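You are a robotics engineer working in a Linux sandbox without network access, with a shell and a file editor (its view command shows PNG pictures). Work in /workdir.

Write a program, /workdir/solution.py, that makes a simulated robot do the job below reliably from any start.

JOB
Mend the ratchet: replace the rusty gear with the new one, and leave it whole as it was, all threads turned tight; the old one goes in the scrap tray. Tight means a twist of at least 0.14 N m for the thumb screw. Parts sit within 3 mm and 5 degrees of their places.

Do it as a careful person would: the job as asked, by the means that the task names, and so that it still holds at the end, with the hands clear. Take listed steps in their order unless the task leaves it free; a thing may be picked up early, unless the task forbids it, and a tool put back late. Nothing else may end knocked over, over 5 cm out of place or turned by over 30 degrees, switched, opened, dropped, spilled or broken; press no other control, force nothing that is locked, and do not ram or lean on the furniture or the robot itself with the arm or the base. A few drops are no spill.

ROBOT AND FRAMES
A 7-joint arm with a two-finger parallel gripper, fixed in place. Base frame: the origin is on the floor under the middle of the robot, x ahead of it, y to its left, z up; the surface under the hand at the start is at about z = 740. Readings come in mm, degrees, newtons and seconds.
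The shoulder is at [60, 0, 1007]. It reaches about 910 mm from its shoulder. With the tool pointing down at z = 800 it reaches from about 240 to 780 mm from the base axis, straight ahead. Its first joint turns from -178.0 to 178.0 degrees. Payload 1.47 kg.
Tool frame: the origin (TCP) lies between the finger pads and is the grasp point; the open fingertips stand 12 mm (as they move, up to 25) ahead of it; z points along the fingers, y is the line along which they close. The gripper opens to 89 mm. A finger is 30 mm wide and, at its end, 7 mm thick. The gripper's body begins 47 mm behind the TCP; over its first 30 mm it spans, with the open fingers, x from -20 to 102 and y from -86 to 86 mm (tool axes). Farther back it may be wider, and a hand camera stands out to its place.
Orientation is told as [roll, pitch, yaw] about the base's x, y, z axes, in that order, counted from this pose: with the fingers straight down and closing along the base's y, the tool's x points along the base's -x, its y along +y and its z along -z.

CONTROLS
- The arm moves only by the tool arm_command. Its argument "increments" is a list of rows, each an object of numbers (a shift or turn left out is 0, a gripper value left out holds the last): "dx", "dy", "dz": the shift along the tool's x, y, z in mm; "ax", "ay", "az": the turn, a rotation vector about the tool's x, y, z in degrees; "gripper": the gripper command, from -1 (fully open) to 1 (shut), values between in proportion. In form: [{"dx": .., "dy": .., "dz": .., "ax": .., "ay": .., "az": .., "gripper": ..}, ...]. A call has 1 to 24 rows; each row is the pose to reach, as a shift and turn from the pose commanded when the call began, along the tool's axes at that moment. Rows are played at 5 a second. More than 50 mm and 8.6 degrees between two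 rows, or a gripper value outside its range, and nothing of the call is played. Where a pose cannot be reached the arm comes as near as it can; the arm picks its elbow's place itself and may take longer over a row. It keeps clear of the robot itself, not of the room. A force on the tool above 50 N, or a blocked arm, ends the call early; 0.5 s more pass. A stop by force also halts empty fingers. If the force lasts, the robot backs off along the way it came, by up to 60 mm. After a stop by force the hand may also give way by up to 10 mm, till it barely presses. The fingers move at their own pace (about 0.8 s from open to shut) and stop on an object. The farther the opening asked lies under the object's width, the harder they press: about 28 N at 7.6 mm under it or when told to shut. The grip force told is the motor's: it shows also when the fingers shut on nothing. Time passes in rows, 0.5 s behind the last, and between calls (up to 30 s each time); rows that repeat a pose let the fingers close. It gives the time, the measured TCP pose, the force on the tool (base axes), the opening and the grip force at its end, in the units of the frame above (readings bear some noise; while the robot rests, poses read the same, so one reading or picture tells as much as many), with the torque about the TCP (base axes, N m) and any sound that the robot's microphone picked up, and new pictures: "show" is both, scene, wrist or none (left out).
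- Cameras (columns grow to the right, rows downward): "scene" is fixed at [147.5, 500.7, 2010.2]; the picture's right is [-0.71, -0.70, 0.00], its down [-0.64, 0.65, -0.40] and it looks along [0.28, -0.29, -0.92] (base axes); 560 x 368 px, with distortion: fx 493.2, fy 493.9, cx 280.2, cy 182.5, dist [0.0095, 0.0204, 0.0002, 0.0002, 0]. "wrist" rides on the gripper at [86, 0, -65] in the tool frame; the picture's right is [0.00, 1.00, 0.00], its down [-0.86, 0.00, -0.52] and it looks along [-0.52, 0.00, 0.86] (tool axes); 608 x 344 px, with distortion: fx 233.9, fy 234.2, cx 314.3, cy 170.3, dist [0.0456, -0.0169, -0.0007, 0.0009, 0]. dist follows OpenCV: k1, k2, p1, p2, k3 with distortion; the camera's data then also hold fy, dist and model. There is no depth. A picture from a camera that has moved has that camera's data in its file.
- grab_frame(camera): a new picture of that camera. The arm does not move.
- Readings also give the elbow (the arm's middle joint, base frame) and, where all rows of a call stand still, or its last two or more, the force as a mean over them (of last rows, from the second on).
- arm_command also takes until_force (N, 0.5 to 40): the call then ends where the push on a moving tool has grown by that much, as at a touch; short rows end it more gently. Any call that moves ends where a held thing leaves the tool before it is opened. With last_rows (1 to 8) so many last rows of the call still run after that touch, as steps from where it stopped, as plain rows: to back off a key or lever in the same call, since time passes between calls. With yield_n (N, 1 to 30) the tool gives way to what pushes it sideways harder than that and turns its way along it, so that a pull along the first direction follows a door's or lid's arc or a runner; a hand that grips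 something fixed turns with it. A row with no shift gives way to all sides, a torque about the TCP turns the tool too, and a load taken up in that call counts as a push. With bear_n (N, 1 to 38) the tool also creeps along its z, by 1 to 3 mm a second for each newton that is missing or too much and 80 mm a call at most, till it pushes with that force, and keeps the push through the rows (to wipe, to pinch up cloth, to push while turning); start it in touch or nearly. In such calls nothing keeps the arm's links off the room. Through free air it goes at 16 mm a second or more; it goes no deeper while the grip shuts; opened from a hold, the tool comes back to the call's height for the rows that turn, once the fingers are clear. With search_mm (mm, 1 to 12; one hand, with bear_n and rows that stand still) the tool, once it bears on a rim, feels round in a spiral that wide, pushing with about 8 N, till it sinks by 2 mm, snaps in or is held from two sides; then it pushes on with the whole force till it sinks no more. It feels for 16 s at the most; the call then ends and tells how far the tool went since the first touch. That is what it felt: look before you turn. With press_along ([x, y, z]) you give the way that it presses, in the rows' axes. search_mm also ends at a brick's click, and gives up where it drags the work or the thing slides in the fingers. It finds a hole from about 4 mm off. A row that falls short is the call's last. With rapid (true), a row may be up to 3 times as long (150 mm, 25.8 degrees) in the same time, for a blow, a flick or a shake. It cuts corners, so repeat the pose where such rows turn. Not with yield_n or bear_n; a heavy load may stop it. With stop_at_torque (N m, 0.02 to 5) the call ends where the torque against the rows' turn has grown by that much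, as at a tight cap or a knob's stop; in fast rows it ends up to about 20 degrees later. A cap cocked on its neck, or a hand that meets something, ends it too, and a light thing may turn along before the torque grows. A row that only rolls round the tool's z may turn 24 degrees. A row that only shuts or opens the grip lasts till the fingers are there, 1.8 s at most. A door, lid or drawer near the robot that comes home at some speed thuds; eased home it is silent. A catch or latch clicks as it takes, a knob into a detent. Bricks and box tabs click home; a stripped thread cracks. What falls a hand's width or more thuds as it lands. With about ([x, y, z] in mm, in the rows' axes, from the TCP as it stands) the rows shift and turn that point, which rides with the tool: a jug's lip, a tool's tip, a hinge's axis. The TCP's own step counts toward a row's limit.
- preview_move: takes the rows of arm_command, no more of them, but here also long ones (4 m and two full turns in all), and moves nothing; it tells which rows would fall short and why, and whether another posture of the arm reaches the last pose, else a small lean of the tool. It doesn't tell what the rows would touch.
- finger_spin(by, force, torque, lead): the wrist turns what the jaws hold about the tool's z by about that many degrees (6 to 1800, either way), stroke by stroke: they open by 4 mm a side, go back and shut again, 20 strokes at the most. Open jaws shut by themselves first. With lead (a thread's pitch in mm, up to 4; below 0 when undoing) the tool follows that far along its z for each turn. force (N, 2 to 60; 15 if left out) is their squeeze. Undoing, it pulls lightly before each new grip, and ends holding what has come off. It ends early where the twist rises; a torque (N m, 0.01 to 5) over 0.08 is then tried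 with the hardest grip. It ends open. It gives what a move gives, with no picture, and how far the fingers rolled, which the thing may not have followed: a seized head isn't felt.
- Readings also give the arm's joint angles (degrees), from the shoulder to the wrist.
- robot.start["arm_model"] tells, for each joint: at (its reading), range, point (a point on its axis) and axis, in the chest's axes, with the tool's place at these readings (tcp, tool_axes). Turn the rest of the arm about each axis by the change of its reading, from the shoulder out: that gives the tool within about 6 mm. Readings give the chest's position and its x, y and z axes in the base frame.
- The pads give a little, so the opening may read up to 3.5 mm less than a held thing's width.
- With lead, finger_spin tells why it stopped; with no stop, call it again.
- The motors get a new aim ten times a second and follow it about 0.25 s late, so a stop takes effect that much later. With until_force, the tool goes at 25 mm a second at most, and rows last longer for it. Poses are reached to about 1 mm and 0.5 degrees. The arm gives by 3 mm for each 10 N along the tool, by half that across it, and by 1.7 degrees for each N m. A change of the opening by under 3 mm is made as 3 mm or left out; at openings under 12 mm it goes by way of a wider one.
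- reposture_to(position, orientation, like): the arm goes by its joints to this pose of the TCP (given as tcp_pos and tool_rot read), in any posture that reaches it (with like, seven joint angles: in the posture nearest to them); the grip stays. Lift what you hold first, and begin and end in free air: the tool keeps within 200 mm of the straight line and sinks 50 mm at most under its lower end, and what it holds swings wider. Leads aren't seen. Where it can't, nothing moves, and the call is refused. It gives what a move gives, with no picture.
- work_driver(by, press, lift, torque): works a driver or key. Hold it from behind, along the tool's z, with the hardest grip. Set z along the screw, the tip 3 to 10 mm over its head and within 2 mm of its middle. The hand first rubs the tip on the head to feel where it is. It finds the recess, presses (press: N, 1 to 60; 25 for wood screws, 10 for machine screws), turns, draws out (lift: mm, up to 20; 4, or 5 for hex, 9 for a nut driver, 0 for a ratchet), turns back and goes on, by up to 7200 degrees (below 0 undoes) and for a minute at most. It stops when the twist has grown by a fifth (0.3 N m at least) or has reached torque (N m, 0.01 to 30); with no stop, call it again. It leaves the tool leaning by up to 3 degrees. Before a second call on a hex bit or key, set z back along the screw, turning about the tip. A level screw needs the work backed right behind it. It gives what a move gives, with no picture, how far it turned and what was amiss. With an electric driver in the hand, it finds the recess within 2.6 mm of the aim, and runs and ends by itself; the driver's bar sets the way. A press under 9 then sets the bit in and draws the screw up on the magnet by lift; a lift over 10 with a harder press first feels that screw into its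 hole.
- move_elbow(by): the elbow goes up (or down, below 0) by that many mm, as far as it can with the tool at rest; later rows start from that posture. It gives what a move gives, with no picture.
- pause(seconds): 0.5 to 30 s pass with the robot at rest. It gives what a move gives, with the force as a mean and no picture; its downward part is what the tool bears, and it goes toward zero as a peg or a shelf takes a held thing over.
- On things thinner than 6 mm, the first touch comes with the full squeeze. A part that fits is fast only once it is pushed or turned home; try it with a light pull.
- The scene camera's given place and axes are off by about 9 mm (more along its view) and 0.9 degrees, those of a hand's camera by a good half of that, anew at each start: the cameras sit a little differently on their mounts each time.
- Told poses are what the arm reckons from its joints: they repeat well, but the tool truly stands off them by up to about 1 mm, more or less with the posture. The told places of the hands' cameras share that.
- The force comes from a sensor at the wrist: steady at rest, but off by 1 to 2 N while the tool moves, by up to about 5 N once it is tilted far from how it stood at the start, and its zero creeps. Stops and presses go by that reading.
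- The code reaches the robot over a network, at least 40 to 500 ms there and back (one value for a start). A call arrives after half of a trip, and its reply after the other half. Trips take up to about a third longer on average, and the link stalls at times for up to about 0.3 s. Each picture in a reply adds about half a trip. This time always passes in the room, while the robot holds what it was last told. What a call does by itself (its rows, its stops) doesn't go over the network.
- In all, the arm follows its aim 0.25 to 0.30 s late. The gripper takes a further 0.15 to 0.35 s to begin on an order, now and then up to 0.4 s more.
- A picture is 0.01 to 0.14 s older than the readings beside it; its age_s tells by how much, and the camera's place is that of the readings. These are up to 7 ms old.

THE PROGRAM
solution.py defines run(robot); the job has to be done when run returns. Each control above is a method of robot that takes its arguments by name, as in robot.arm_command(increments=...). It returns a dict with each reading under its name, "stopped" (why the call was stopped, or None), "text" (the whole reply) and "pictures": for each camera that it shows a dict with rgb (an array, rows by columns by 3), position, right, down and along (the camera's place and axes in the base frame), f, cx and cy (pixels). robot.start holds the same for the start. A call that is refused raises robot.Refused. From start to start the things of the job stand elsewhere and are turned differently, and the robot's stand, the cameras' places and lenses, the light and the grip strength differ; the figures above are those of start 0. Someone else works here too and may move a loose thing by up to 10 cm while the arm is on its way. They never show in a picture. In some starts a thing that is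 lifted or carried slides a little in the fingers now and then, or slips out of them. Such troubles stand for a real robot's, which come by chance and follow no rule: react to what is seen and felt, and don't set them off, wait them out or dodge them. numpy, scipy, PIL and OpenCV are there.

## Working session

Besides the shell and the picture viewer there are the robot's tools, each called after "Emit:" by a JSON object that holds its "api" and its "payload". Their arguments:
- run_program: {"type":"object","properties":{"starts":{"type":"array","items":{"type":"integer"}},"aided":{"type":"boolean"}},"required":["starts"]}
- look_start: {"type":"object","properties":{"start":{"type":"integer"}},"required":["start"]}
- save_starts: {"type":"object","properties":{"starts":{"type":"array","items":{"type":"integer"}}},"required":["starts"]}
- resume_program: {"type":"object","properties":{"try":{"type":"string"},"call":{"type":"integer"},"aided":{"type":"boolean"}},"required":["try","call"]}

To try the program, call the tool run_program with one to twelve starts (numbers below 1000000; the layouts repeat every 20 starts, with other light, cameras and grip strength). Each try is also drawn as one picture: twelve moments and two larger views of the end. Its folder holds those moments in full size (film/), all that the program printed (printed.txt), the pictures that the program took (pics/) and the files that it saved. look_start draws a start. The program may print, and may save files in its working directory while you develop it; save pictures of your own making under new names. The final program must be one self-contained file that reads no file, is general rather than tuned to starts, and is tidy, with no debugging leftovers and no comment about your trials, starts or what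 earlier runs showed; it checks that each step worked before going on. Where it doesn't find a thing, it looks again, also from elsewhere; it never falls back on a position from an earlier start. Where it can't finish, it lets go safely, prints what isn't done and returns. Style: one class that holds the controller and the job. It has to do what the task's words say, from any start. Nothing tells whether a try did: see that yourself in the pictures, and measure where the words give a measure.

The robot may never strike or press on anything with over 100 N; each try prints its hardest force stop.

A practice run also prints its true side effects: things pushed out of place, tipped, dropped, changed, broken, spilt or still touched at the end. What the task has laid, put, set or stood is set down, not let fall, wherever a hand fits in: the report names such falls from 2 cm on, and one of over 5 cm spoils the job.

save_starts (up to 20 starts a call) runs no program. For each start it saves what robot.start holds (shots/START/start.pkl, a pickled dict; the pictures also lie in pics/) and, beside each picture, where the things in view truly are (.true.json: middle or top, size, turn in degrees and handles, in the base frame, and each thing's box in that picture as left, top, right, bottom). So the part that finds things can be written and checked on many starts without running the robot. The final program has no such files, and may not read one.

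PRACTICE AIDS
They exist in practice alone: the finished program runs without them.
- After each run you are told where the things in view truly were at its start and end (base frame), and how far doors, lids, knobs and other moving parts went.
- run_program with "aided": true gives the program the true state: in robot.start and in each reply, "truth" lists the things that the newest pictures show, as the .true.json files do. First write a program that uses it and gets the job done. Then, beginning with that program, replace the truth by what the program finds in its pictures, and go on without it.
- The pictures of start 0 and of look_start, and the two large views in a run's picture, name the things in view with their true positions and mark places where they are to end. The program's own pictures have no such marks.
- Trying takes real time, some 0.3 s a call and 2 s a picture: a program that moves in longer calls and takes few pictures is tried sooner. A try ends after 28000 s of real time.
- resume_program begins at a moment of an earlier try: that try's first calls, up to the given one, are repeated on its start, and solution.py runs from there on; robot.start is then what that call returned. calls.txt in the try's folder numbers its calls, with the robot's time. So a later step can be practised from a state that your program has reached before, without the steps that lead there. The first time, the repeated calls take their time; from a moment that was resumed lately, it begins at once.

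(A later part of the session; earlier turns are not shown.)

```bash
cd /workdir && ls && wc -l p1_head.py p2_ctrl.py p3_job.py dev.py x.py && cat p1_head.py
```

```text
b.sh
cam.py
dev.py
e1.py
e2.py
e3.py
e4.py
e5.py
fit.py
g1.py
g2.py
g3.py
lg.sh
lib.py
log.txt
mont.py
mounts.pkl
mounts2.pkl
old_p1.py
old_p2.py
old_p3.py
p1_head.py
p2_ctrl.py
p3_job.py
pics
runs
shots
solution.py
start0
t1.py
t10.py
t11.py
t12.py
t2.py
t3.py
t4.py
t5.py
t6.py
t7.py
t8.py
t9.py
v
x.py
  400 p1_head.py
  231 p2_ctrl.py
  407 p3_job.py
   78 dev.py
   31 x.py
 1147 total
"""Mends the ratchet: the rusty gear goes in the scrap tray, the new one takes its place.

Lengths are in mm and angles in degrees. A pose on the bench is (x, y, turn). The ratchet's
own frame has its origin on the gear's axis and its x along the handle.
"""
from types import SimpleNamespace

import cv2
import numpy as np
from scipy.optimize import least_squares
from scipy.spatial.transform import Rotation

# The hand.
FULL_OPENING = 88.8
TIP_REACH = ((0, 21, 29, 40, 60, 88.8), (24.4, 25.2, 25.1, 24.2, 21.1, 12.4))  # by opening
FINGERS_DOWN = np.diag([-1.0, 1.0, -1.0])
HAND = np.diag([1.0, -1.0, -1.0])  # the hand's axes in the tool's: x toward the camera, z up
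SHOULDER, ARM_LENGTH, WRIST_OUT, WRIST_UP = np.array([60.0, 0, 1007]), 635.0, 76.0, 247.0
MOUNT_SPREAD = np.array([8, 8, 12, 1, 1, 1.0])  # how far the hand camera may sit off its place

# The parts. Heights count from the bench, or from the part's foot where it can be moved.
BENCH_Z = 740.0
BODY_TOP, POCKET_FLOOR = 38.0, 19.0
SCREW_PLACES = (52.0, -42.0)
SCREW_LENGTH, SCREW_HEAD, SCREW_SEAT, PITCH = 40.0, 21.0, 31.0, 1.0
PLATE, BOSS_TOP, BOSS = 5.0, 14.6, 39.0
WHEEL_TOP, GEAR_TOP, DRIVE = 18.0, 55.0, 19.0
HOLDER_AT, HOLDER_TOP, HOLDER_HOLES = (195.0, -115.0), 20.0, (30.0, -30.0)
TRAY_FLOOR = 4.0
THREAD, THREAD_START = 12.0, 37.0  # a screw's thread length; its foot's height as the thread takes
TIGHT = 0.22  # N m; the job asks for 0.14 at least
CLEAR = 80.0  # a carried part's foot passes over everything at this height

# Rough colours, for the sketches that the parts are searched by.
BENCH, WOOD, DARK_WOOD = (118, 90, 68), (158, 122, 74), (100, 76, 46)
RED, DARK_RED, BRASS, DARK_BRASS = (175, 55, 52), (115, 32, 30), (205, 170, 70), (105, 70, 15)
STEEL, DARK_STEEL, BLACKENED = (205, 203, 200), (85, 70, 55), (84, 82, 86)
RUST, DARK_RUST, HOLE = (125, 75, 55), (65, 40, 30), (30, 22, 15)
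GROUNDS = {TRAY_FLOOR: RED, POCKET_FLOOR: STEEL, THREAD_START: BLACKENED}  # round a foot so high


# ---------------------------------------------------------------- geometry

def wrap(angle, period=360.0):
    return (angle + period / 2) % period - period / 2


def turned(angle):
    c, s = np.cos(np.radians(angle)), np.sin(np.radians(angle))
    return np.array([[c, -s], [s, c]])


def placed(pose, points):
    """Where points given in a part's own frame lie on the bench."""
    return np.asarray(points, float) @ turned(pose[2]).T + pose[:2]


def within(pose, points):
    """Points on the bench, in a part's own frame."""
    return (np.asarray(points, float) - pose[:2]) @ turned(pose[2])


def bearing(vector):
    return np.degrees(np.arctan2(vector[1], vector[0]))


def tool_axes(yaw, lean=(0, 0, 0)):
    """The tool pointing down at this yaw, then leant by a rotation vector in the base's axes."""
    return rotation(lean) @ rotation((0, 0, yaw)) @ FINGERS_DOWN


def yaw_and_lean(axes):
    yaw = bearing(-axes[:, 0])
    return yaw, Rotation.from_matrix(axes @ tool_axes(yaw).T).as_rotvec(degrees=True)


def rotation(vector):
    return Rotation.from_rotvec(vector, degrees=True).as_matrix()


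def tip_reach(opening):
    return float(np.interp(opening, *TIP_REACH))


def overreach(place):
    """How much too far off a point is for the tool pointing down; below 0 if within reach."""
    out = np.hypot(*(place - SHOULDER)[:2]) - WRIST_OUT
    return np.hypot(out, place[2] + WRIST_UP - SHOULDER[2]) - ARM_LENGTH


def reachable(place):
    """The point, drawn in toward the robot as far as the tool needs to get there pointing down."""
    place = np.array(place, float)
    while overreach(place) > 0:
        place[:2] *= 0.995
    return place


def disc(x, y, radius, count=24):
    a = np.arange(count) * 2 * np.pi / count
    return np.c_[x + radius * np.cos(a), y + radius * np.sin(a)]


def box(x0, x1, y0, y1):
    return np.array([[x0, y0], [x1, y0], [x1, y1], [x0, y1]], float)


def hull(*shapes):
    points = np.vstack(shapes)
    return points[cv2.convexHull(points.astype(np.float32), returnPoints=False).ravel()]


def rim(shape, height, count, contrast=0):
    """Points along an anticlockwise outline: rows of x, y, height, outward normal and contrast.

    The contrast is 1 where the inside is the brighter, -1 where it is the darker, else 0.
    """
    ring = np.vstack([shape, shape[:1]])
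    sides = np.diff(ring, axis=0)
    lengths = np.linalg.norm(sides, axis=1)
    ends = np.r_[0, np.cumsum(lengths)]
    along = (np.arange(count) + 0.5) / count * ends[-1]
    side = np.searchsorted(ends, along) - 1
    way = sides[side] / lengths[side, None]
    points = ring[side] + way * (along - ends[side])[:, None]
    return np.c_[points, np.full(count, height), way[:, 1], -way[:, 0], np.full(count, contrast)]


def facing(edges, least):
    """The part of a rim that faces along x, where the hand camera is."""
    return edges[edges[:, 3] > least]


def placed_rim(edges, pose, foot):
    return np.c_[placed(pose, edges[:, :2]), edges[:, 2] + foot,
                 edges[:, 3:5] @ turned(pose[2]).T, edges[:, 5]]


def raised(sketch, by):
    return [(shape, low + by, high + by, side, top) for shape, low, high, side, top in sketch]


# ---------------------------------------------------------------- models of the parts
# A sketch is a list of prisms (outline, bottom, top, side colour, top colour), drawn in order.

PLATE_SHAPE = hull(disc(-42, 0, 11.1, 72), disc(0, 0, 32.9, 72), disc(52, 0, 15.6, 72))

COVER_SKETCH = [(PLATE_SHAPE, 0, PLATE, HOLE, BLACKENED),
                (disc(0, 0, BOSS / 2), PLATE, BOSS_TOP, HOLE, BLACKENED),
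                (disc(0, 0, 14.8), BOSS_TOP, BOSS_TOP, DARK_STEEL, DARK_STEEL)]
HEAD_SKETCH = ([(box(-75, 110, -50, 50), 0, 12, DARK_WOOD, WOOD),
                (PLATE_SHAPE, 12, BODY_TOP, DARK_WOOD, DARK_WOOD)]
               + raised(COVER_SKETCH, BODY_TOP)
               + [(box(-9.5, 9.5, -9.5, 9.5), 53, 73, DARK_RUST, RUST)]
               + [(disc(x, 0, 10), 59, 71, DARK_BRASS, BRASS) for x in SCREW_PLACES])
RATCHET_SKETCH = ([(box(-75, 415, -50, 50), 0, 12, DARK_WOOD, WOOD),
                   (box(65, 280, -11, 11), 25, 25, BLACKENED, BLACKENED),
                   (box(65, 280, -5, 5), 32, 32, STEEL, STEEL),
                   (box(280, 398, -13, 13), 26, 30, DARK_RED, RED)] + HEAD_SKETCH[1:])
HOLDER_SKETCH = ([(box(-50, 50, -16, 16), 0, HOLDER_TOP, DARK_WOOD, WOOD),
                  (disc(0, 0, 3.5), HOLDER_TOP, HOLDER_TOP, STEEL, STEEL)]
                 + [(disc(x, 0, 3.8), HOLDER_TOP, HOLDER_TOP, HOLE, HOLE) for x in HOLDER_HOLES])
GEAR_SKETCH = [(disc(0, 0, 21), 0, WHEEL_TOP, DARK_STEEL, STEEL),
               (disc(0, 0, 13.5), WHEEL_TOP, 34, DARK_STEEL, STEEL),
               (box(-9.5, 9.5, -9.5, 9.5), 34, 53, DARK_STEEL, DARK_STEEL),
               (box(-8, 8, -8, 8), GEAR_TOP, GEAR_TOP, STEEL, STEEL)]
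OLD_GEAR_SKETCH = [prism[:3] + (DARK_RUST, RUST) for prism in GEAR_SKETCH]
SCREW_SKETCH = [(disc(0, 0, 6), 12, 28, DARK_BRASS, DARK_BRASS), (disc(0, 0, 10), 28, 40, DARK_BRASS, BRASS)]
TRAY_SKETCH = [(box(-70, 70, -55, 55), 0, 25, DARK_RED, DARK_RED),
               (box(-60, 60, -45, 45), 12, 12, RED, RED)]

HOLDER_EDGES = np.vstack([rim(box(-49.8, 49.8, -15.9, 15.9), HOLDER_TOP, 80, 1)]
                         + [rim(disc(x, 0, 3.85), HOLDER_TOP, 12, -1) for x in HOLDER_HOLES])
COVER_EDGES = np.vstack([rim(PLATE_SHAPE, PLATE, 110), rim(disc(0, 0, 19.45, 72), BOSS_TOP, 30),
                         rim(disc(0, 0, 14.8, 72), BOSS_TOP, 30)])
HEAD_EDGES = np.vstack([placed_rim(COVER_EDGES, (0, 0, 0), BODY_TOP)]
                       + [rim(disc(x, 0, 9.6, 60), SCREW_SEAT + SCREW_LENGTH, 30)
                          for x in SCREW_PLACES])
LOOSE_COVER_EDGES = np.vstack([COVER_EDGES] + [rim(disc(x, 0, 3.75), PLATE, 16) for x in SCREW_PLACES])
BODY_EDGES = np.vstack([rim(PLATE_SHAPE, BODY_TOP, 110, 1), rim(disc(0, 0, 22.75, 72), BODY_TOP, 40)]
                       + [rim(disc(x, 0, 3.4), BODY_TOP, 14, -1) for x in SCREW_PLACES])
GEAR_EDGES = np.vstack([rim(disc(0, 0, 21.5, 72), WHEEL_TOP, 60, 1),
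                        rim(box(-7.55, 7.55, -7.55, 7.55), GEAR_TOP, 40, 1)])
OLD_GEAR_EDGES = rim(disc(0, 0, 21.5, 72), WHEEL_TOP, 60)
SCREW_EDGES = rim(disc(0, 0, 9.6, 60), SCREW_LENGTH, 40)
HELD_SCREW_EDGES = np.vstack([SCREW_EDGES, facing(rim(disc(0, 0, 10.1, 60), 28.2, 40), 0.45),
                              facing(rim(disc(0, 0, 6.1, 60), 12, 30), 0.1),
                              facing(rim(disc(0, 0, 2.7, 60), 0, 24), 0.1)])
HELD_GEAR_EDGES = np.vstack([facing(rim(disc(0, 0, 21.3, 72), z, 60), 0.3) for z in (0, WHEEL_TOP)]
                            + [rim(box(-7.55, 7.55, -7.55, 7.55), GEAR_TOP, 40)])

# For each loose part: its models, the share of its edges that has to show, the turn after which
# it looks the same, the width at which it is gripped, and the tool's height over its foot then.
SCREW = dict(sketch=SCREW_SKETCH, edges=SCREW_EDGES, held_edges=HELD_SCREW_EDGES,
             share=0.6, period=1, width=21.0, hold=50.0)
COVER = dict(sketch=COVER_SKETCH, edges=LOOSE_COVER_EDGES, held_edges=LOOSE_COVER_EDGES,
             share=0.6, period=360, width=40.0, hold=30.5)
NEW_GEAR = dict(sketch=GEAR_SKETCH, edges=GEAR_EDGES, held_edges=HELD_GEAR_EDGES,
                share=0.6, period=90, width=19.0, hold=61.0)
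OLD_GEAR = dict(NEW_GEAR, sketch=OLD_GEAR_SKETCH, edges=OLD_GEAR_EDGES, held_edges=None, share=0.3)


# ---------------------------------------------------------------- pictures

def make_view(picture):
    """A picture with its camera's told place; `free` marks the pixels that show the bench."""
    left, _, right = np.linalg.svd(np.array([picture[k] for k in ("right", "down", "along")]).T)
    rgb = np.ascontiguousarray(picture["rgb"], np.uint8)
    view = SimpleNamespace(
        rgb=rgb, smooth=cv2.GaussianBlur(rgb.astype(np.float32), (0, 0), 0.7),
        free=np.ones(rgb.shape[:2], np.uint8),
        told_place=np.array(picture["position"], float), told_axes=left @ right,
        focal=np.array([picture["f"], picture.get("fy", picture["f"])]),
        centre=np.array([picture["cx"], picture["cy"]]),
        lens=np.array(picture.get("dist", np.zeros(5)), float))
    return mounted(view, np.zeros(6))


def mounted(view, mount):
    """Corrects the view's camera by a shift and a turn in its own axes."""
    view.place = view.told_place + view.told_axes @ mount[:3]
    view.axes = view.told_axes @ rotation(mount[3:])
    return view


def seen_from(view, place, axes):
    """The view with its camera given in another frame."""
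    return SimpleNamespace(**{**vars(view), "place": (view.place - place) @ axes,
                              "axes": axes.T @ view.axes})


def hide_fingers(view, tcp, axes, opening):
    """Marks the pixels that the hand's own fingers cover."""
    view.free[:] = 1
    near, tip = opening / 2 - 1.5, tip_reach(opening) + 1.5
    for side in (-1, 1):
        corners = [(x, side * y, z) for x in (-17, 17)
                   for y, z in ((near, tip), (near + 11, tip), (near, -25), (near + 30, -25))]
        pixels = project(view, tcp + np.array(corners) @ axes.T)
        cv2.fillConvexPoly(view.free, np.round(hull(pixels)).astype(np.int32), 0)
    view.free[int(project(view, tcp + axes @ (17, 0, -22))[1]):] = 0
    return view


def hide_white(view, size):
    """Marks wide white areas, such as the arm and the leaflet, as not showing the bench."""
    lab = cv2.cvtColor(view.smooth.astype(np.uint8), cv2.COLOR_RGB2LAB).astype(float)
    white = (np.hypot(lab[..., 1] - 128, lab[..., 2] - 128) < 0.09 * lab[..., 0]) & (lab[..., 0] > 110)
    white = cv2.morphologyEx(white.astype(np.uint8), cv2.MORPH_OPEN, np.ones((size, size), np.uint8))
    view.free[cv2.dilate(white, np.ones((5, 5), np.uint8)) > 0] = 0
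    return view


def project(view, points):
    """Pixels of points in the base frame; far outside the picture for those out of view."""
    local = (np.asarray(points, float) - view.place) @ view.axes
    depth = np.maximum(local[..., 2], 1.0)
    x, y = local[..., 0] / depth, local[..., 1] / depth
    square = x * x + y * y
    k1, k2, p1, p2, k3 = view.lens
    r = np.minimum(square, 2.6)
    gain = 1 + r * (k1 + r * (k2 + r * k3))
    bent = np.stack([x * gain + 2 * p1 * x * y + p2 * (square + 2 * x * x),
                     y * gain + 2 * p2 * x * y + p1 * (square + 2 * y * y)], -1)
    return np.where(local[..., 2:] > 1, np.clip(bent, -9, 9), 9) * view.focal + view.centre


def at_height(points, z):
    points = np.asarray(points, float)
    return np.concatenate([points, np.full(points.shape[:-1] + (1,), z)], -1)


def sample(image, pixels, how=cv2.INTER_LINEAR):
    pixels = pixels.astype(np.float32)
    return cv2.remap(image, pixels[..., 0], pixels[..., 1], how)


def plan_view(view, pose, low, high, grain, z):
    """The picture laid flat on the level z, over a rectangle in a pose's frame, and what is seen."""
    grid = np.stack(np.meshgrid(*(np.arange(a, b, grain) + grain / 2 for a, b in zip(low, high))), -1)
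    pixels = project(view, at_height(placed(pose, grid), z))
    return sample(view.rgb, pixels), sample(view.free, pixels, cv2.INTER_NEAREST) > 0


def shades(rgb):
    """Lightness and two colour channels, weighed so that shadows count for less."""
    return cv2.cvtColor(rgb, cv2.COLOR_RGB2LAB).astype(np.float32) * np.float32([0.4, 1, 1])


def draw_sketch(sketch, eye, level, grain, ground):
    """The sketch as seen from an eye in its own frame, laid flat on a level, and its corner."""
    def flat(shape, height):
        return eye[:2] + (shape - eye[:2]) * (eye[2] - level) / (eye[2] - height)

    faces, margin = [], 4 + 3 * grain
    for shape, low, high, side, top in sketch:
        faces += [(hull(flat(shape, low), flat(shape, high)), side), (flat(shape, high), top)]
    points = np.vstack([face for face, _ in faces])
    corner = points.min(0) - margin
    size = np.ceil((points.max(0) + margin - corner) / grain).astype(int)
    image = np.full((size[1] * 3, size[0] * 3, 3), ground, np.uint8)
    for face, colour in faces:
        cv2.fillPoly(image, [np.round((face - corner) / grain * 3 - 0.5).astype(np.int32)], colour)
    image = cv2.resize(image, tuple(size), interpolation=cv2.INTER_AREA)
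    return cv2.GaussianBlur(image, (0, 0), 0.8), corner


def match(view, sketch, foot, centre, half, grain, turns, ground=BENCH):
    """The best likeness to the sketch within `half` of a place, and the pose that has it."""
    level = np.median([prism[2] for prism in sketch])
    best = (-1.0, np.r_[centre[:2], 0.0])
    for turn in turns:
        frame = np.r_[centre[:2], turn]
        eye = np.r_[within(frame, view.place[:2]), view.place[2] - foot]
        drawing, corner = draw_sketch(sketch, eye, level, grain, ground)
        far = corner + np.array(drawing.shape[1::-1]) * grain
        image, seen = plan_view(view, frame, corner - half, far + half, grain, foot + level)
        if seen.sum() < drawing.size / 8:
            continue
        image[~seen] = np.median(image[seen], axis=0)
        scores = cv2.matchTemplate(shades(image), shades(drawing), cv2.TM_CCOEFF_NORMED)
        _, score, _, where = cv2.minMaxLoc(scores)
        if score > best[0]:
            best = (score, np.r_[placed(frame, np.array(where) * grain - half), turn])
    return best


def search(view, sketch, foot, centre, half, grain, turns, tile):
    """Matches tile by tile over a wide square; gives (likeness, pose) pairs, the best first."""
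    steps = np.arange(-half + tile, half + tile, 2 * tile)
    tiles = [centre[:2] + np.array([x, y]) for x in steps for y in steps]
    found = [match(view, sketch, foot, at, 1.15 * tile, grain, turns) for at in tiles]
    return sorted(found, key=lambda pair: -pair[0])


def find_edges(view, edges, reach):
    """For each model point the nearby edge in the picture: pixel, normal, in view, found."""
    points, normals, contrast = edges[:, :3], at_height(edges[:, 3:5], 0), edges[:, 5]
    pixels = project(view, points)
    along = project(view, points + 0.3 * np.cross([0, 0, 1], normals)) - pixels
    along /= np.linalg.norm(along, axis=1, keepdims=True) + 1e-9
    across = np.c_[-along[:, 1], along[:, 0]]
    across *= np.sign(((project(view, points + 0.3 * normals) - pixels) * across).sum(1))[:, None]
    steps = np.arange(-reach - 1, reach + 1.01, 0.5)
    lines = pixels[:, None] + steps[:, None] * across[:, None]
    visible = sample(view.free, lines, cv2.INTER_NEAREST).all(1)
    profile = sum(sample(view.smooth, lines + k * along[:, None], cv2.INTER_CUBIC)
                  for k in (-1, 0, 1)) / 3
    change = profile[:, 2:] - profile[:, :-2]
    strength = np.linalg.norm(change, axis=2)
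    steps = steps[1:-1]
    peak = np.zeros(strength.shape, bool)
    peak[:, 1:-1] = (strength[:, 1:-1] >= strength[:, 2:]) & (strength[:, 1:-1] >= strength[:, :-2])
    peak &= contrast[:, None] * change.sum(2) <= 0
    merit = strength * peak * np.exp(-0.5 * (steps / reach) ** 2)
    best = np.clip(merit.argmax(1), 1, len(steps) - 2)
    before, top, after = (strength[np.arange(len(best)), best + k] for k in (-1, 0, 1))
    fine = np.clip(0.25 * (before - after) / np.minimum(before - 2 * top + after, -1e-6), -0.5, 0.5)
    found = visible & (merit.max(1) > 4)
    return pixels + (steps[best] + fine)[:, None] * across, across, visible, found


def agreement(view, edges):
    """The share of the model's visible points that have an edge within a pixel."""
    pixels, across, visible, found = find_edges(view, edges, 2)
    gaps = ((project(view, edges[:, :3]) - pixels) * across).sum(1)[found]
    return (np.abs(gaps) < 1).sum() / max(visible.sum(), len(visible) / 3)


def fit_edges(scene, guess, spread, reaches=(5, 3, 2)):
    """Adjusts unknowns till the models lie on the pictures' edges.

    scene(unknowns) gives (view, edges) pairs. Returns the unknowns and each pair's agreement.
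    """
    unknowns, stiffness = np.array(guess, float), 1 / np.maximum(spread, 1e-3) ** 2
    for reach in reaches:
        marks = [find_edges(view, edges, reach) for view, edges in scene(unknowns)]

        def gaps(x):
            return [((project(view, edges[:, :3]) - pixels) * across).sum(1)[found]
                    for (view, edges), (pixels, across, _, found) in zip(scene(x), marks)]

        gap = np.concatenate(gaps(unknowns))
        slopes = np.array([np.concatenate(gaps(unknowns + nudge)) - gap
                           for nudge in 0.01 * np.eye(len(guess))]) / 0.01
        step = np.zeros(len(guess))
        for tolerance in np.geomspace(reach, reach / 4, 8):
            weighed = slopes / (1 + ((gap + step @ slopes) / tolerance) ** 2)
            step = -np.linalg.solve(weighed @ slopes.T + np.diag(stiffness),
                                    weighed @ gap + stiffness * (unknowns - guess))
        unknowns = unknowns + step
    return unknowns, [agreement(view, edges) for view, edges in scene(unknowns)]


def fit_pose(views, edges, foot, guess):
    """The pose of one part that stands on a known level, and how well its edges agree."""
    pose, shares = fit_edges(lambda x: [(view, placed_rim(edges, x, foot)) for view in views],
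                             guess, np.full(3, 8.0), (5, 4, 3, 2))
    return pose, float(np.mean(shares))
```

```bash
cd /workdir && cat p2_ctrl.py
```

```text
# ---------------------------------------------------------------- the robot and its job

class RatchetMender:
    def __init__(self, robot):
        self.robot = robot
        self.mount = np.zeros(6)
        self.bench = BENCH_Z
        self.ratchet = self.holder = self.tray = None
        self.screws = [SimpleNamespace(name=f"the {end} thumb screw", seat=seat, hole=hole, **SCREW)
                       for end, seat, hole in zip(("inner", "outer"), SCREW_PLACES, HOLDER_HOLES)]
        self.cover = SimpleNamespace(name="the cover", **COVER)
        self.old_gear = SimpleNamespace(name="the rusty gear", **OLD_GEAR)
        self.new_gear = SimpleNamespace(name="the new gear", pose=None, foot=0.0, **NEW_GEAR)
        self.part = None  # what the hand holds
        self.held = self.seen = np.zeros(6)  # its foot and tilt in the hand: as reckoned, as pictured
        self.read(robot.start)
        view = make_view(robot.start["pictures"]["wrist"])
        self.eye_place = (view.told_place - self.tcp) @ self.axes
        self.eye_axes = self.axes.T @ view.told_axes

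    # ------------------------------------------------------------ moving

    def read(self, reply):
        """Takes in a reply. The aim, the pose last commanded, is only known through readings."""
        self.now = reply
        self.tcp = self.aim = np.array(reply["tcp_pos"], float)
        self.axes = self.aim_axes = self.goal_axes = (
            Rotation.from_euler("xyz", reply["tool_rot"], degrees=True).as_matrix() @ FINGERS_DOWN)
        self.opening = reply["gripper_width"]
        return reply

    @property
    def yaw(self):
        return yaw_and_lean(self.goal_axes)[0]

    @property
    def height(self):
        return self.tcp[2] - self.bench

    def wrist_after(self, swing, place):
        """The last joint's angle after a swing in yaw and a move to a place."""
        return self.now["joint angles"][6] - swing + wrap(bearing(place) - bearing(self.tcp))

    def move(self, place, axes=None, opening=None, step=35, rest=0, **stops):
        """Moves in a straight line, turning the way the wrist allows. True if stopped on the way."""
        start, axes = self.aim, self.goal_axes if axes is None else axes
        (yaw0, lean0), (yaw, lean) = yaw_and_lean(self.aim_axes), yaw_and_lean(axes)
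        swing = wrap(yaw - yaw0)
        if abs(swing) > 10:
            swing = min((swing - 360, swing, swing + 360), key=lambda s: abs(self.wrist_after(s, place)))
        count = int(max(np.linalg.norm(place - start) / step,
                        np.hypot(swing, np.linalg.norm(lean - lean0)) / 8)) + 1
        poses = [(start + f * (place - start), tool_axes(yaw0 + f * swing, lean0 + f * (lean - lean0)))
                 for f in np.r_[np.arange(1, count + 1) / count, np.ones(rest)]]
        stopped = any(self.play(poses[first:first + 20], opening, **stops)
                      for first in range(0, len(poses), 20))
        if not stopped or np.linalg.norm(axes - self.axes) < 0.05:
            self.goal_axes = axes
        return stopped

    def play(self, poses, opening=None, **stops):
        """Sends poses as one call. True if it was stopped; raises if the arm fell short."""
        rows = []
        for place, axes in poses:
            shift = self.aim_axes.T @ (place - self.aim)
            turn = Rotation.from_matrix(self.aim_axes.T @ axes).as_rotvec(degrees=True)
            rows.append(dict(zip(("dx", "dy", "dz", "ax", "ay", "az"), map(float, np.r_[shift, turn]))))
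            if opening is not None:
                rows[-1]["gripper"] = float(np.clip(1 - 2 * opening / FULL_OPENING, -1, 1))
        reply = self.read(self.robot.arm_command(increments=rows, **stops))
        if reply["stopped"] or "bear_n" in stops:
            return bool(reply["stopped"])
        place, axes = poses[-1]
        turn_left = Rotation.from_matrix(axes @ self.axes.T).as_rotvec(degrees=True)
        if np.linalg.norm(place - self.tcp) > 6 or np.linalg.norm(turn_left) > 3:
            raise RuntimeError("the arm can't reach a pose that the job needs")
        self.aim, self.aim_axes = (place + self.tcp) / 2, rotation(turn_left / 2) @ self.axes
        self.goal_axes = axes
        return False

    def settle(self, place, axes=None, **options):
        """Moves, then corrects till the readings agree with the goal. True if stopped on the way."""
        axes = self.goal_axes if axes is None else axes
        for _ in range(4):
            if self.move(place, axes, rest=1, **options):
                return True
            askew = np.degrees(Rotation.from_matrix(axes @ self.axes.T).magnitude())
            if np.linalg.norm(self.tcp[:2] - place[:2]) < 0.4 and askew < 0.35:
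                break
        return False

    def grip(self, opening):
        """Moves only the fingers, and waits for them."""
        axes = self.goal_axes
        self.play([(self.aim, self.aim_axes)], opening)
        self.goal_axes = axes

    def over(self, place, height):
        """The point at a height above the bench, over a place."""
        return np.r_[place[:2], self.bench + height]

    def rise(self, height, **options):
        """Goes straight up, if the tool is lower than this above the bench."""
        return self.height < height - 2 and self.move(reachable(self.over(self.aim, height)), **options)

    def travel(self, place, height, yaw, opening=None):
        """Goes with an empty hand to a point, staying above everything on the bench on the way."""
        clear = max(height, 115)
        self.rise(min(clear, 180))
        self.move(reachable(self.over(place, clear)), tool_axes(yaw), opening, rest=int(clear == height))
        if height < clear:
            self.move(self.over(place, height), rest=1)

    def along(self, quarter=1):
        """The yaw that puts the camera on the handle's side (1), behind (2) or on the head's (3)."""
        return self.ratchet[2] + 90 + 90 * quarter

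    # ------------------------------------------------------------ looking

    def picture(self):
        return self.robot.grab_frame(camera="wrist")["pictures"]["wrist"]

    def look(self):
        """A picture from the hand. Its camera's place also tells where the tool has come to rest."""
        view = mounted(make_view(self.picture()), self.mount)
        self.axes = view.told_axes @ self.eye_axes.T
        self.tcp = view.told_place - self.axes @ self.eye_place
        return hide_fingers(view, self.tcp, self.axes, self.opening)

    def look_at(self, place, height, yaw, back=0.0):
        """A picture from over a place, with the fingers `back` mm past it so the camera is nearer."""
        self.travel(reachable(self.over(place[:2] + turned(yaw) @ (back, 0), height)), height, yaw,
                    FULL_OPENING)
        return self.look()

    def stand_over(self, direction, yaw):
        """Takes up the elbow-up posture, high over the near side of the bench."""
        place = self.over(turned(direction) @ (430, 0), 310)
        self.rise(260)
        like = [direction, -10, 0, 115, 0, 75, wrap(180 - yaw + direction)]
        try:
            self.read(self.robot.reposture_to(position=list(place), orientation=[0, 0, wrap(yaw)],
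                                              like=like))
        except self.robot.Refused:
            self.move(place, tool_axes(yaw))
        self.grip(FULL_OPENING)

    def ratchet_in(self, views):
        """The ratchet's rough pose in the clearest of some pictures, or None."""
        found = []
        for view in views:
            hide_white(view, 15)
            rough = search(view, RATCHET_SKETCH, self.bench, np.array([400.0, 0]), 750, 6,
                           np.arange(0, 360, 5), 250)
            found += [match(view, RATCHET_SKETCH, self.bench, pose, 24, 3, pose[2] + np.arange(-4, 5))
                      for _, pose in rough[:5]]
        score, pose = max(found, key=lambda pair: pair[0])
        return pose if score > 0.5 else None

    def find_ratchet(self):
        pictures = self.robot.start["pictures"]
        self.ratchet = self.ratchet_in([make_view(pictures["scene"]), hide_fingers(
            make_view(pictures["wrist"]), self.tcp, self.axes, self.opening)])
        for direction in (0, -40, 40, -80, 80):
            if self.ratchet is None:
                self.stand_over(direction, direction + 15)
                scene = make_view(self.robot.grab_frame(camera="scene")["pictures"]["scene"])
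                self.ratchet = self.ratchet_in([scene, self.look()])
        if self.ratchet is None:
            raise RuntimeError("the ratchet is nowhere in sight")
        self.stand_over(bearing(placed(self.ratchet, (60, 0))), self.along())
        view = self.look_at(placed(self.ratchet, (190, -70)), 290, self.along())
        score, self.ratchet = match(view, HEAD_SKETCH, self.bench, self.ratchet, 60, 2,
                                    self.ratchet[2] + np.arange(-6, 7, 2))
        sure, self.holder = match(view, HOLDER_SKETCH, self.bench, placed(self.ratchet, HOLDER_AT),
                                  70, 2, self.ratchet[2] + np.arange(-8, 9, 2))
        self.say('find', score, sure, self.ratchet, self.holder)
        if min(score, sure) < 0.4:
            raise RuntimeError("the ratchet's head and the screw holder can't be made out")

    def measure(self):
        """Finds the holder, the ratchet and the hand camera's true mount from views all round."""
        holder_views, head_views = [], []
        for quarter, shift, height in ((1, (-20, 25), 100), (2, (45, -20), 100), (3, (20, 25), 100)):
            holder_views.append(self.look_at(placed(self.holder, shift), height, self.along(quarter)))
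        for quarter, shift, height in ((3, (45, -25), 135), (2, (-10, -15), 120), (1, (-25, -25), 135)):
            head_views.append(self.look_at(placed(self.ratchet, shift), height, self.along(quarter)))
        parts = ((holder_views, HOLDER_SKETCH, HOLDER_EDGES, slice(0, 3)),
                 (head_views, HEAD_SKETCH, HEAD_EDGES, slice(3, 6)))
        guess = np.r_[self.holder, self.ratchet, self.mount]
        spread = np.r_[np.full(6, 20.0), MOUNT_SPREAD]
        marks = []
        for views, sketch, edges, part in parts:
            for view in views:
                score, pose = match(view, sketch, self.bench, guess[part], 36, 1.2,
                                    guess[part][2] + np.arange(-8, 9, 2))
                self.say('  match', score, pose)
                if score > 0.4:
                    points = placed_rim(edges[::10], pose, self.bench)[:, :3]
                    marks.append((view, edges[::10], part, project(view, points)))

        def misfit(x):
            return np.concatenate([(x - guess) / spread] + [
                (project(mounted(view, x[6:]), placed_rim(edges, x[part], self.bench)[:, :3])
                 - pixels).ravel() / 10 for view, edges, part, pixels in marks])

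        def scene(x):
            return [(mounted(view, x[6:]), placed_rim(edges, x[part], self.bench))
                    for views, _, edges, part in parts for view in views]

        rough = least_squares(misfit, guess, loss="soft_l1").x
        x, shares = fit_edges(scene, rough, spread, (10, 7, 5, 3, 2))
        self.say('measure', rough, x, np.array(shares))
        if np.median(shares) < 0.6:
            raise RuntimeError("the views of the ratchet don't agree")
        self.holder, self.ratchet, self.mount = x[:3], x[3:6], x[6:]
        self.feel_bench()
        x, _ = fit_edges(scene, np.r_[x[:6], self.mount], spread)
        self.holder, self.ratchet, self.mount = x[:3], x[3:6], x[6:]
        self.say('measured', x, self.bench)

    def feel_bench(self):
        """Touches the holder's top. Views from above can't tell its height from the camera's."""
        place, level = placed(self.holder, (30, 0)), HOLDER_TOP + tip_reach(0)
        self.travel(place, level + 22, self.along(), opening=0)
        if not self.move(self.over(place, level - 20), step=2.5, until_force=3):
            raise RuntimeError("the holder isn't where it was seen")
        higher = self.tcp[2] - level - self.bench
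        self.bench += higher
        self.move(self.over(place, level + 20))
        self.mount[:3] += higher * self.look().told_axes[2]
```

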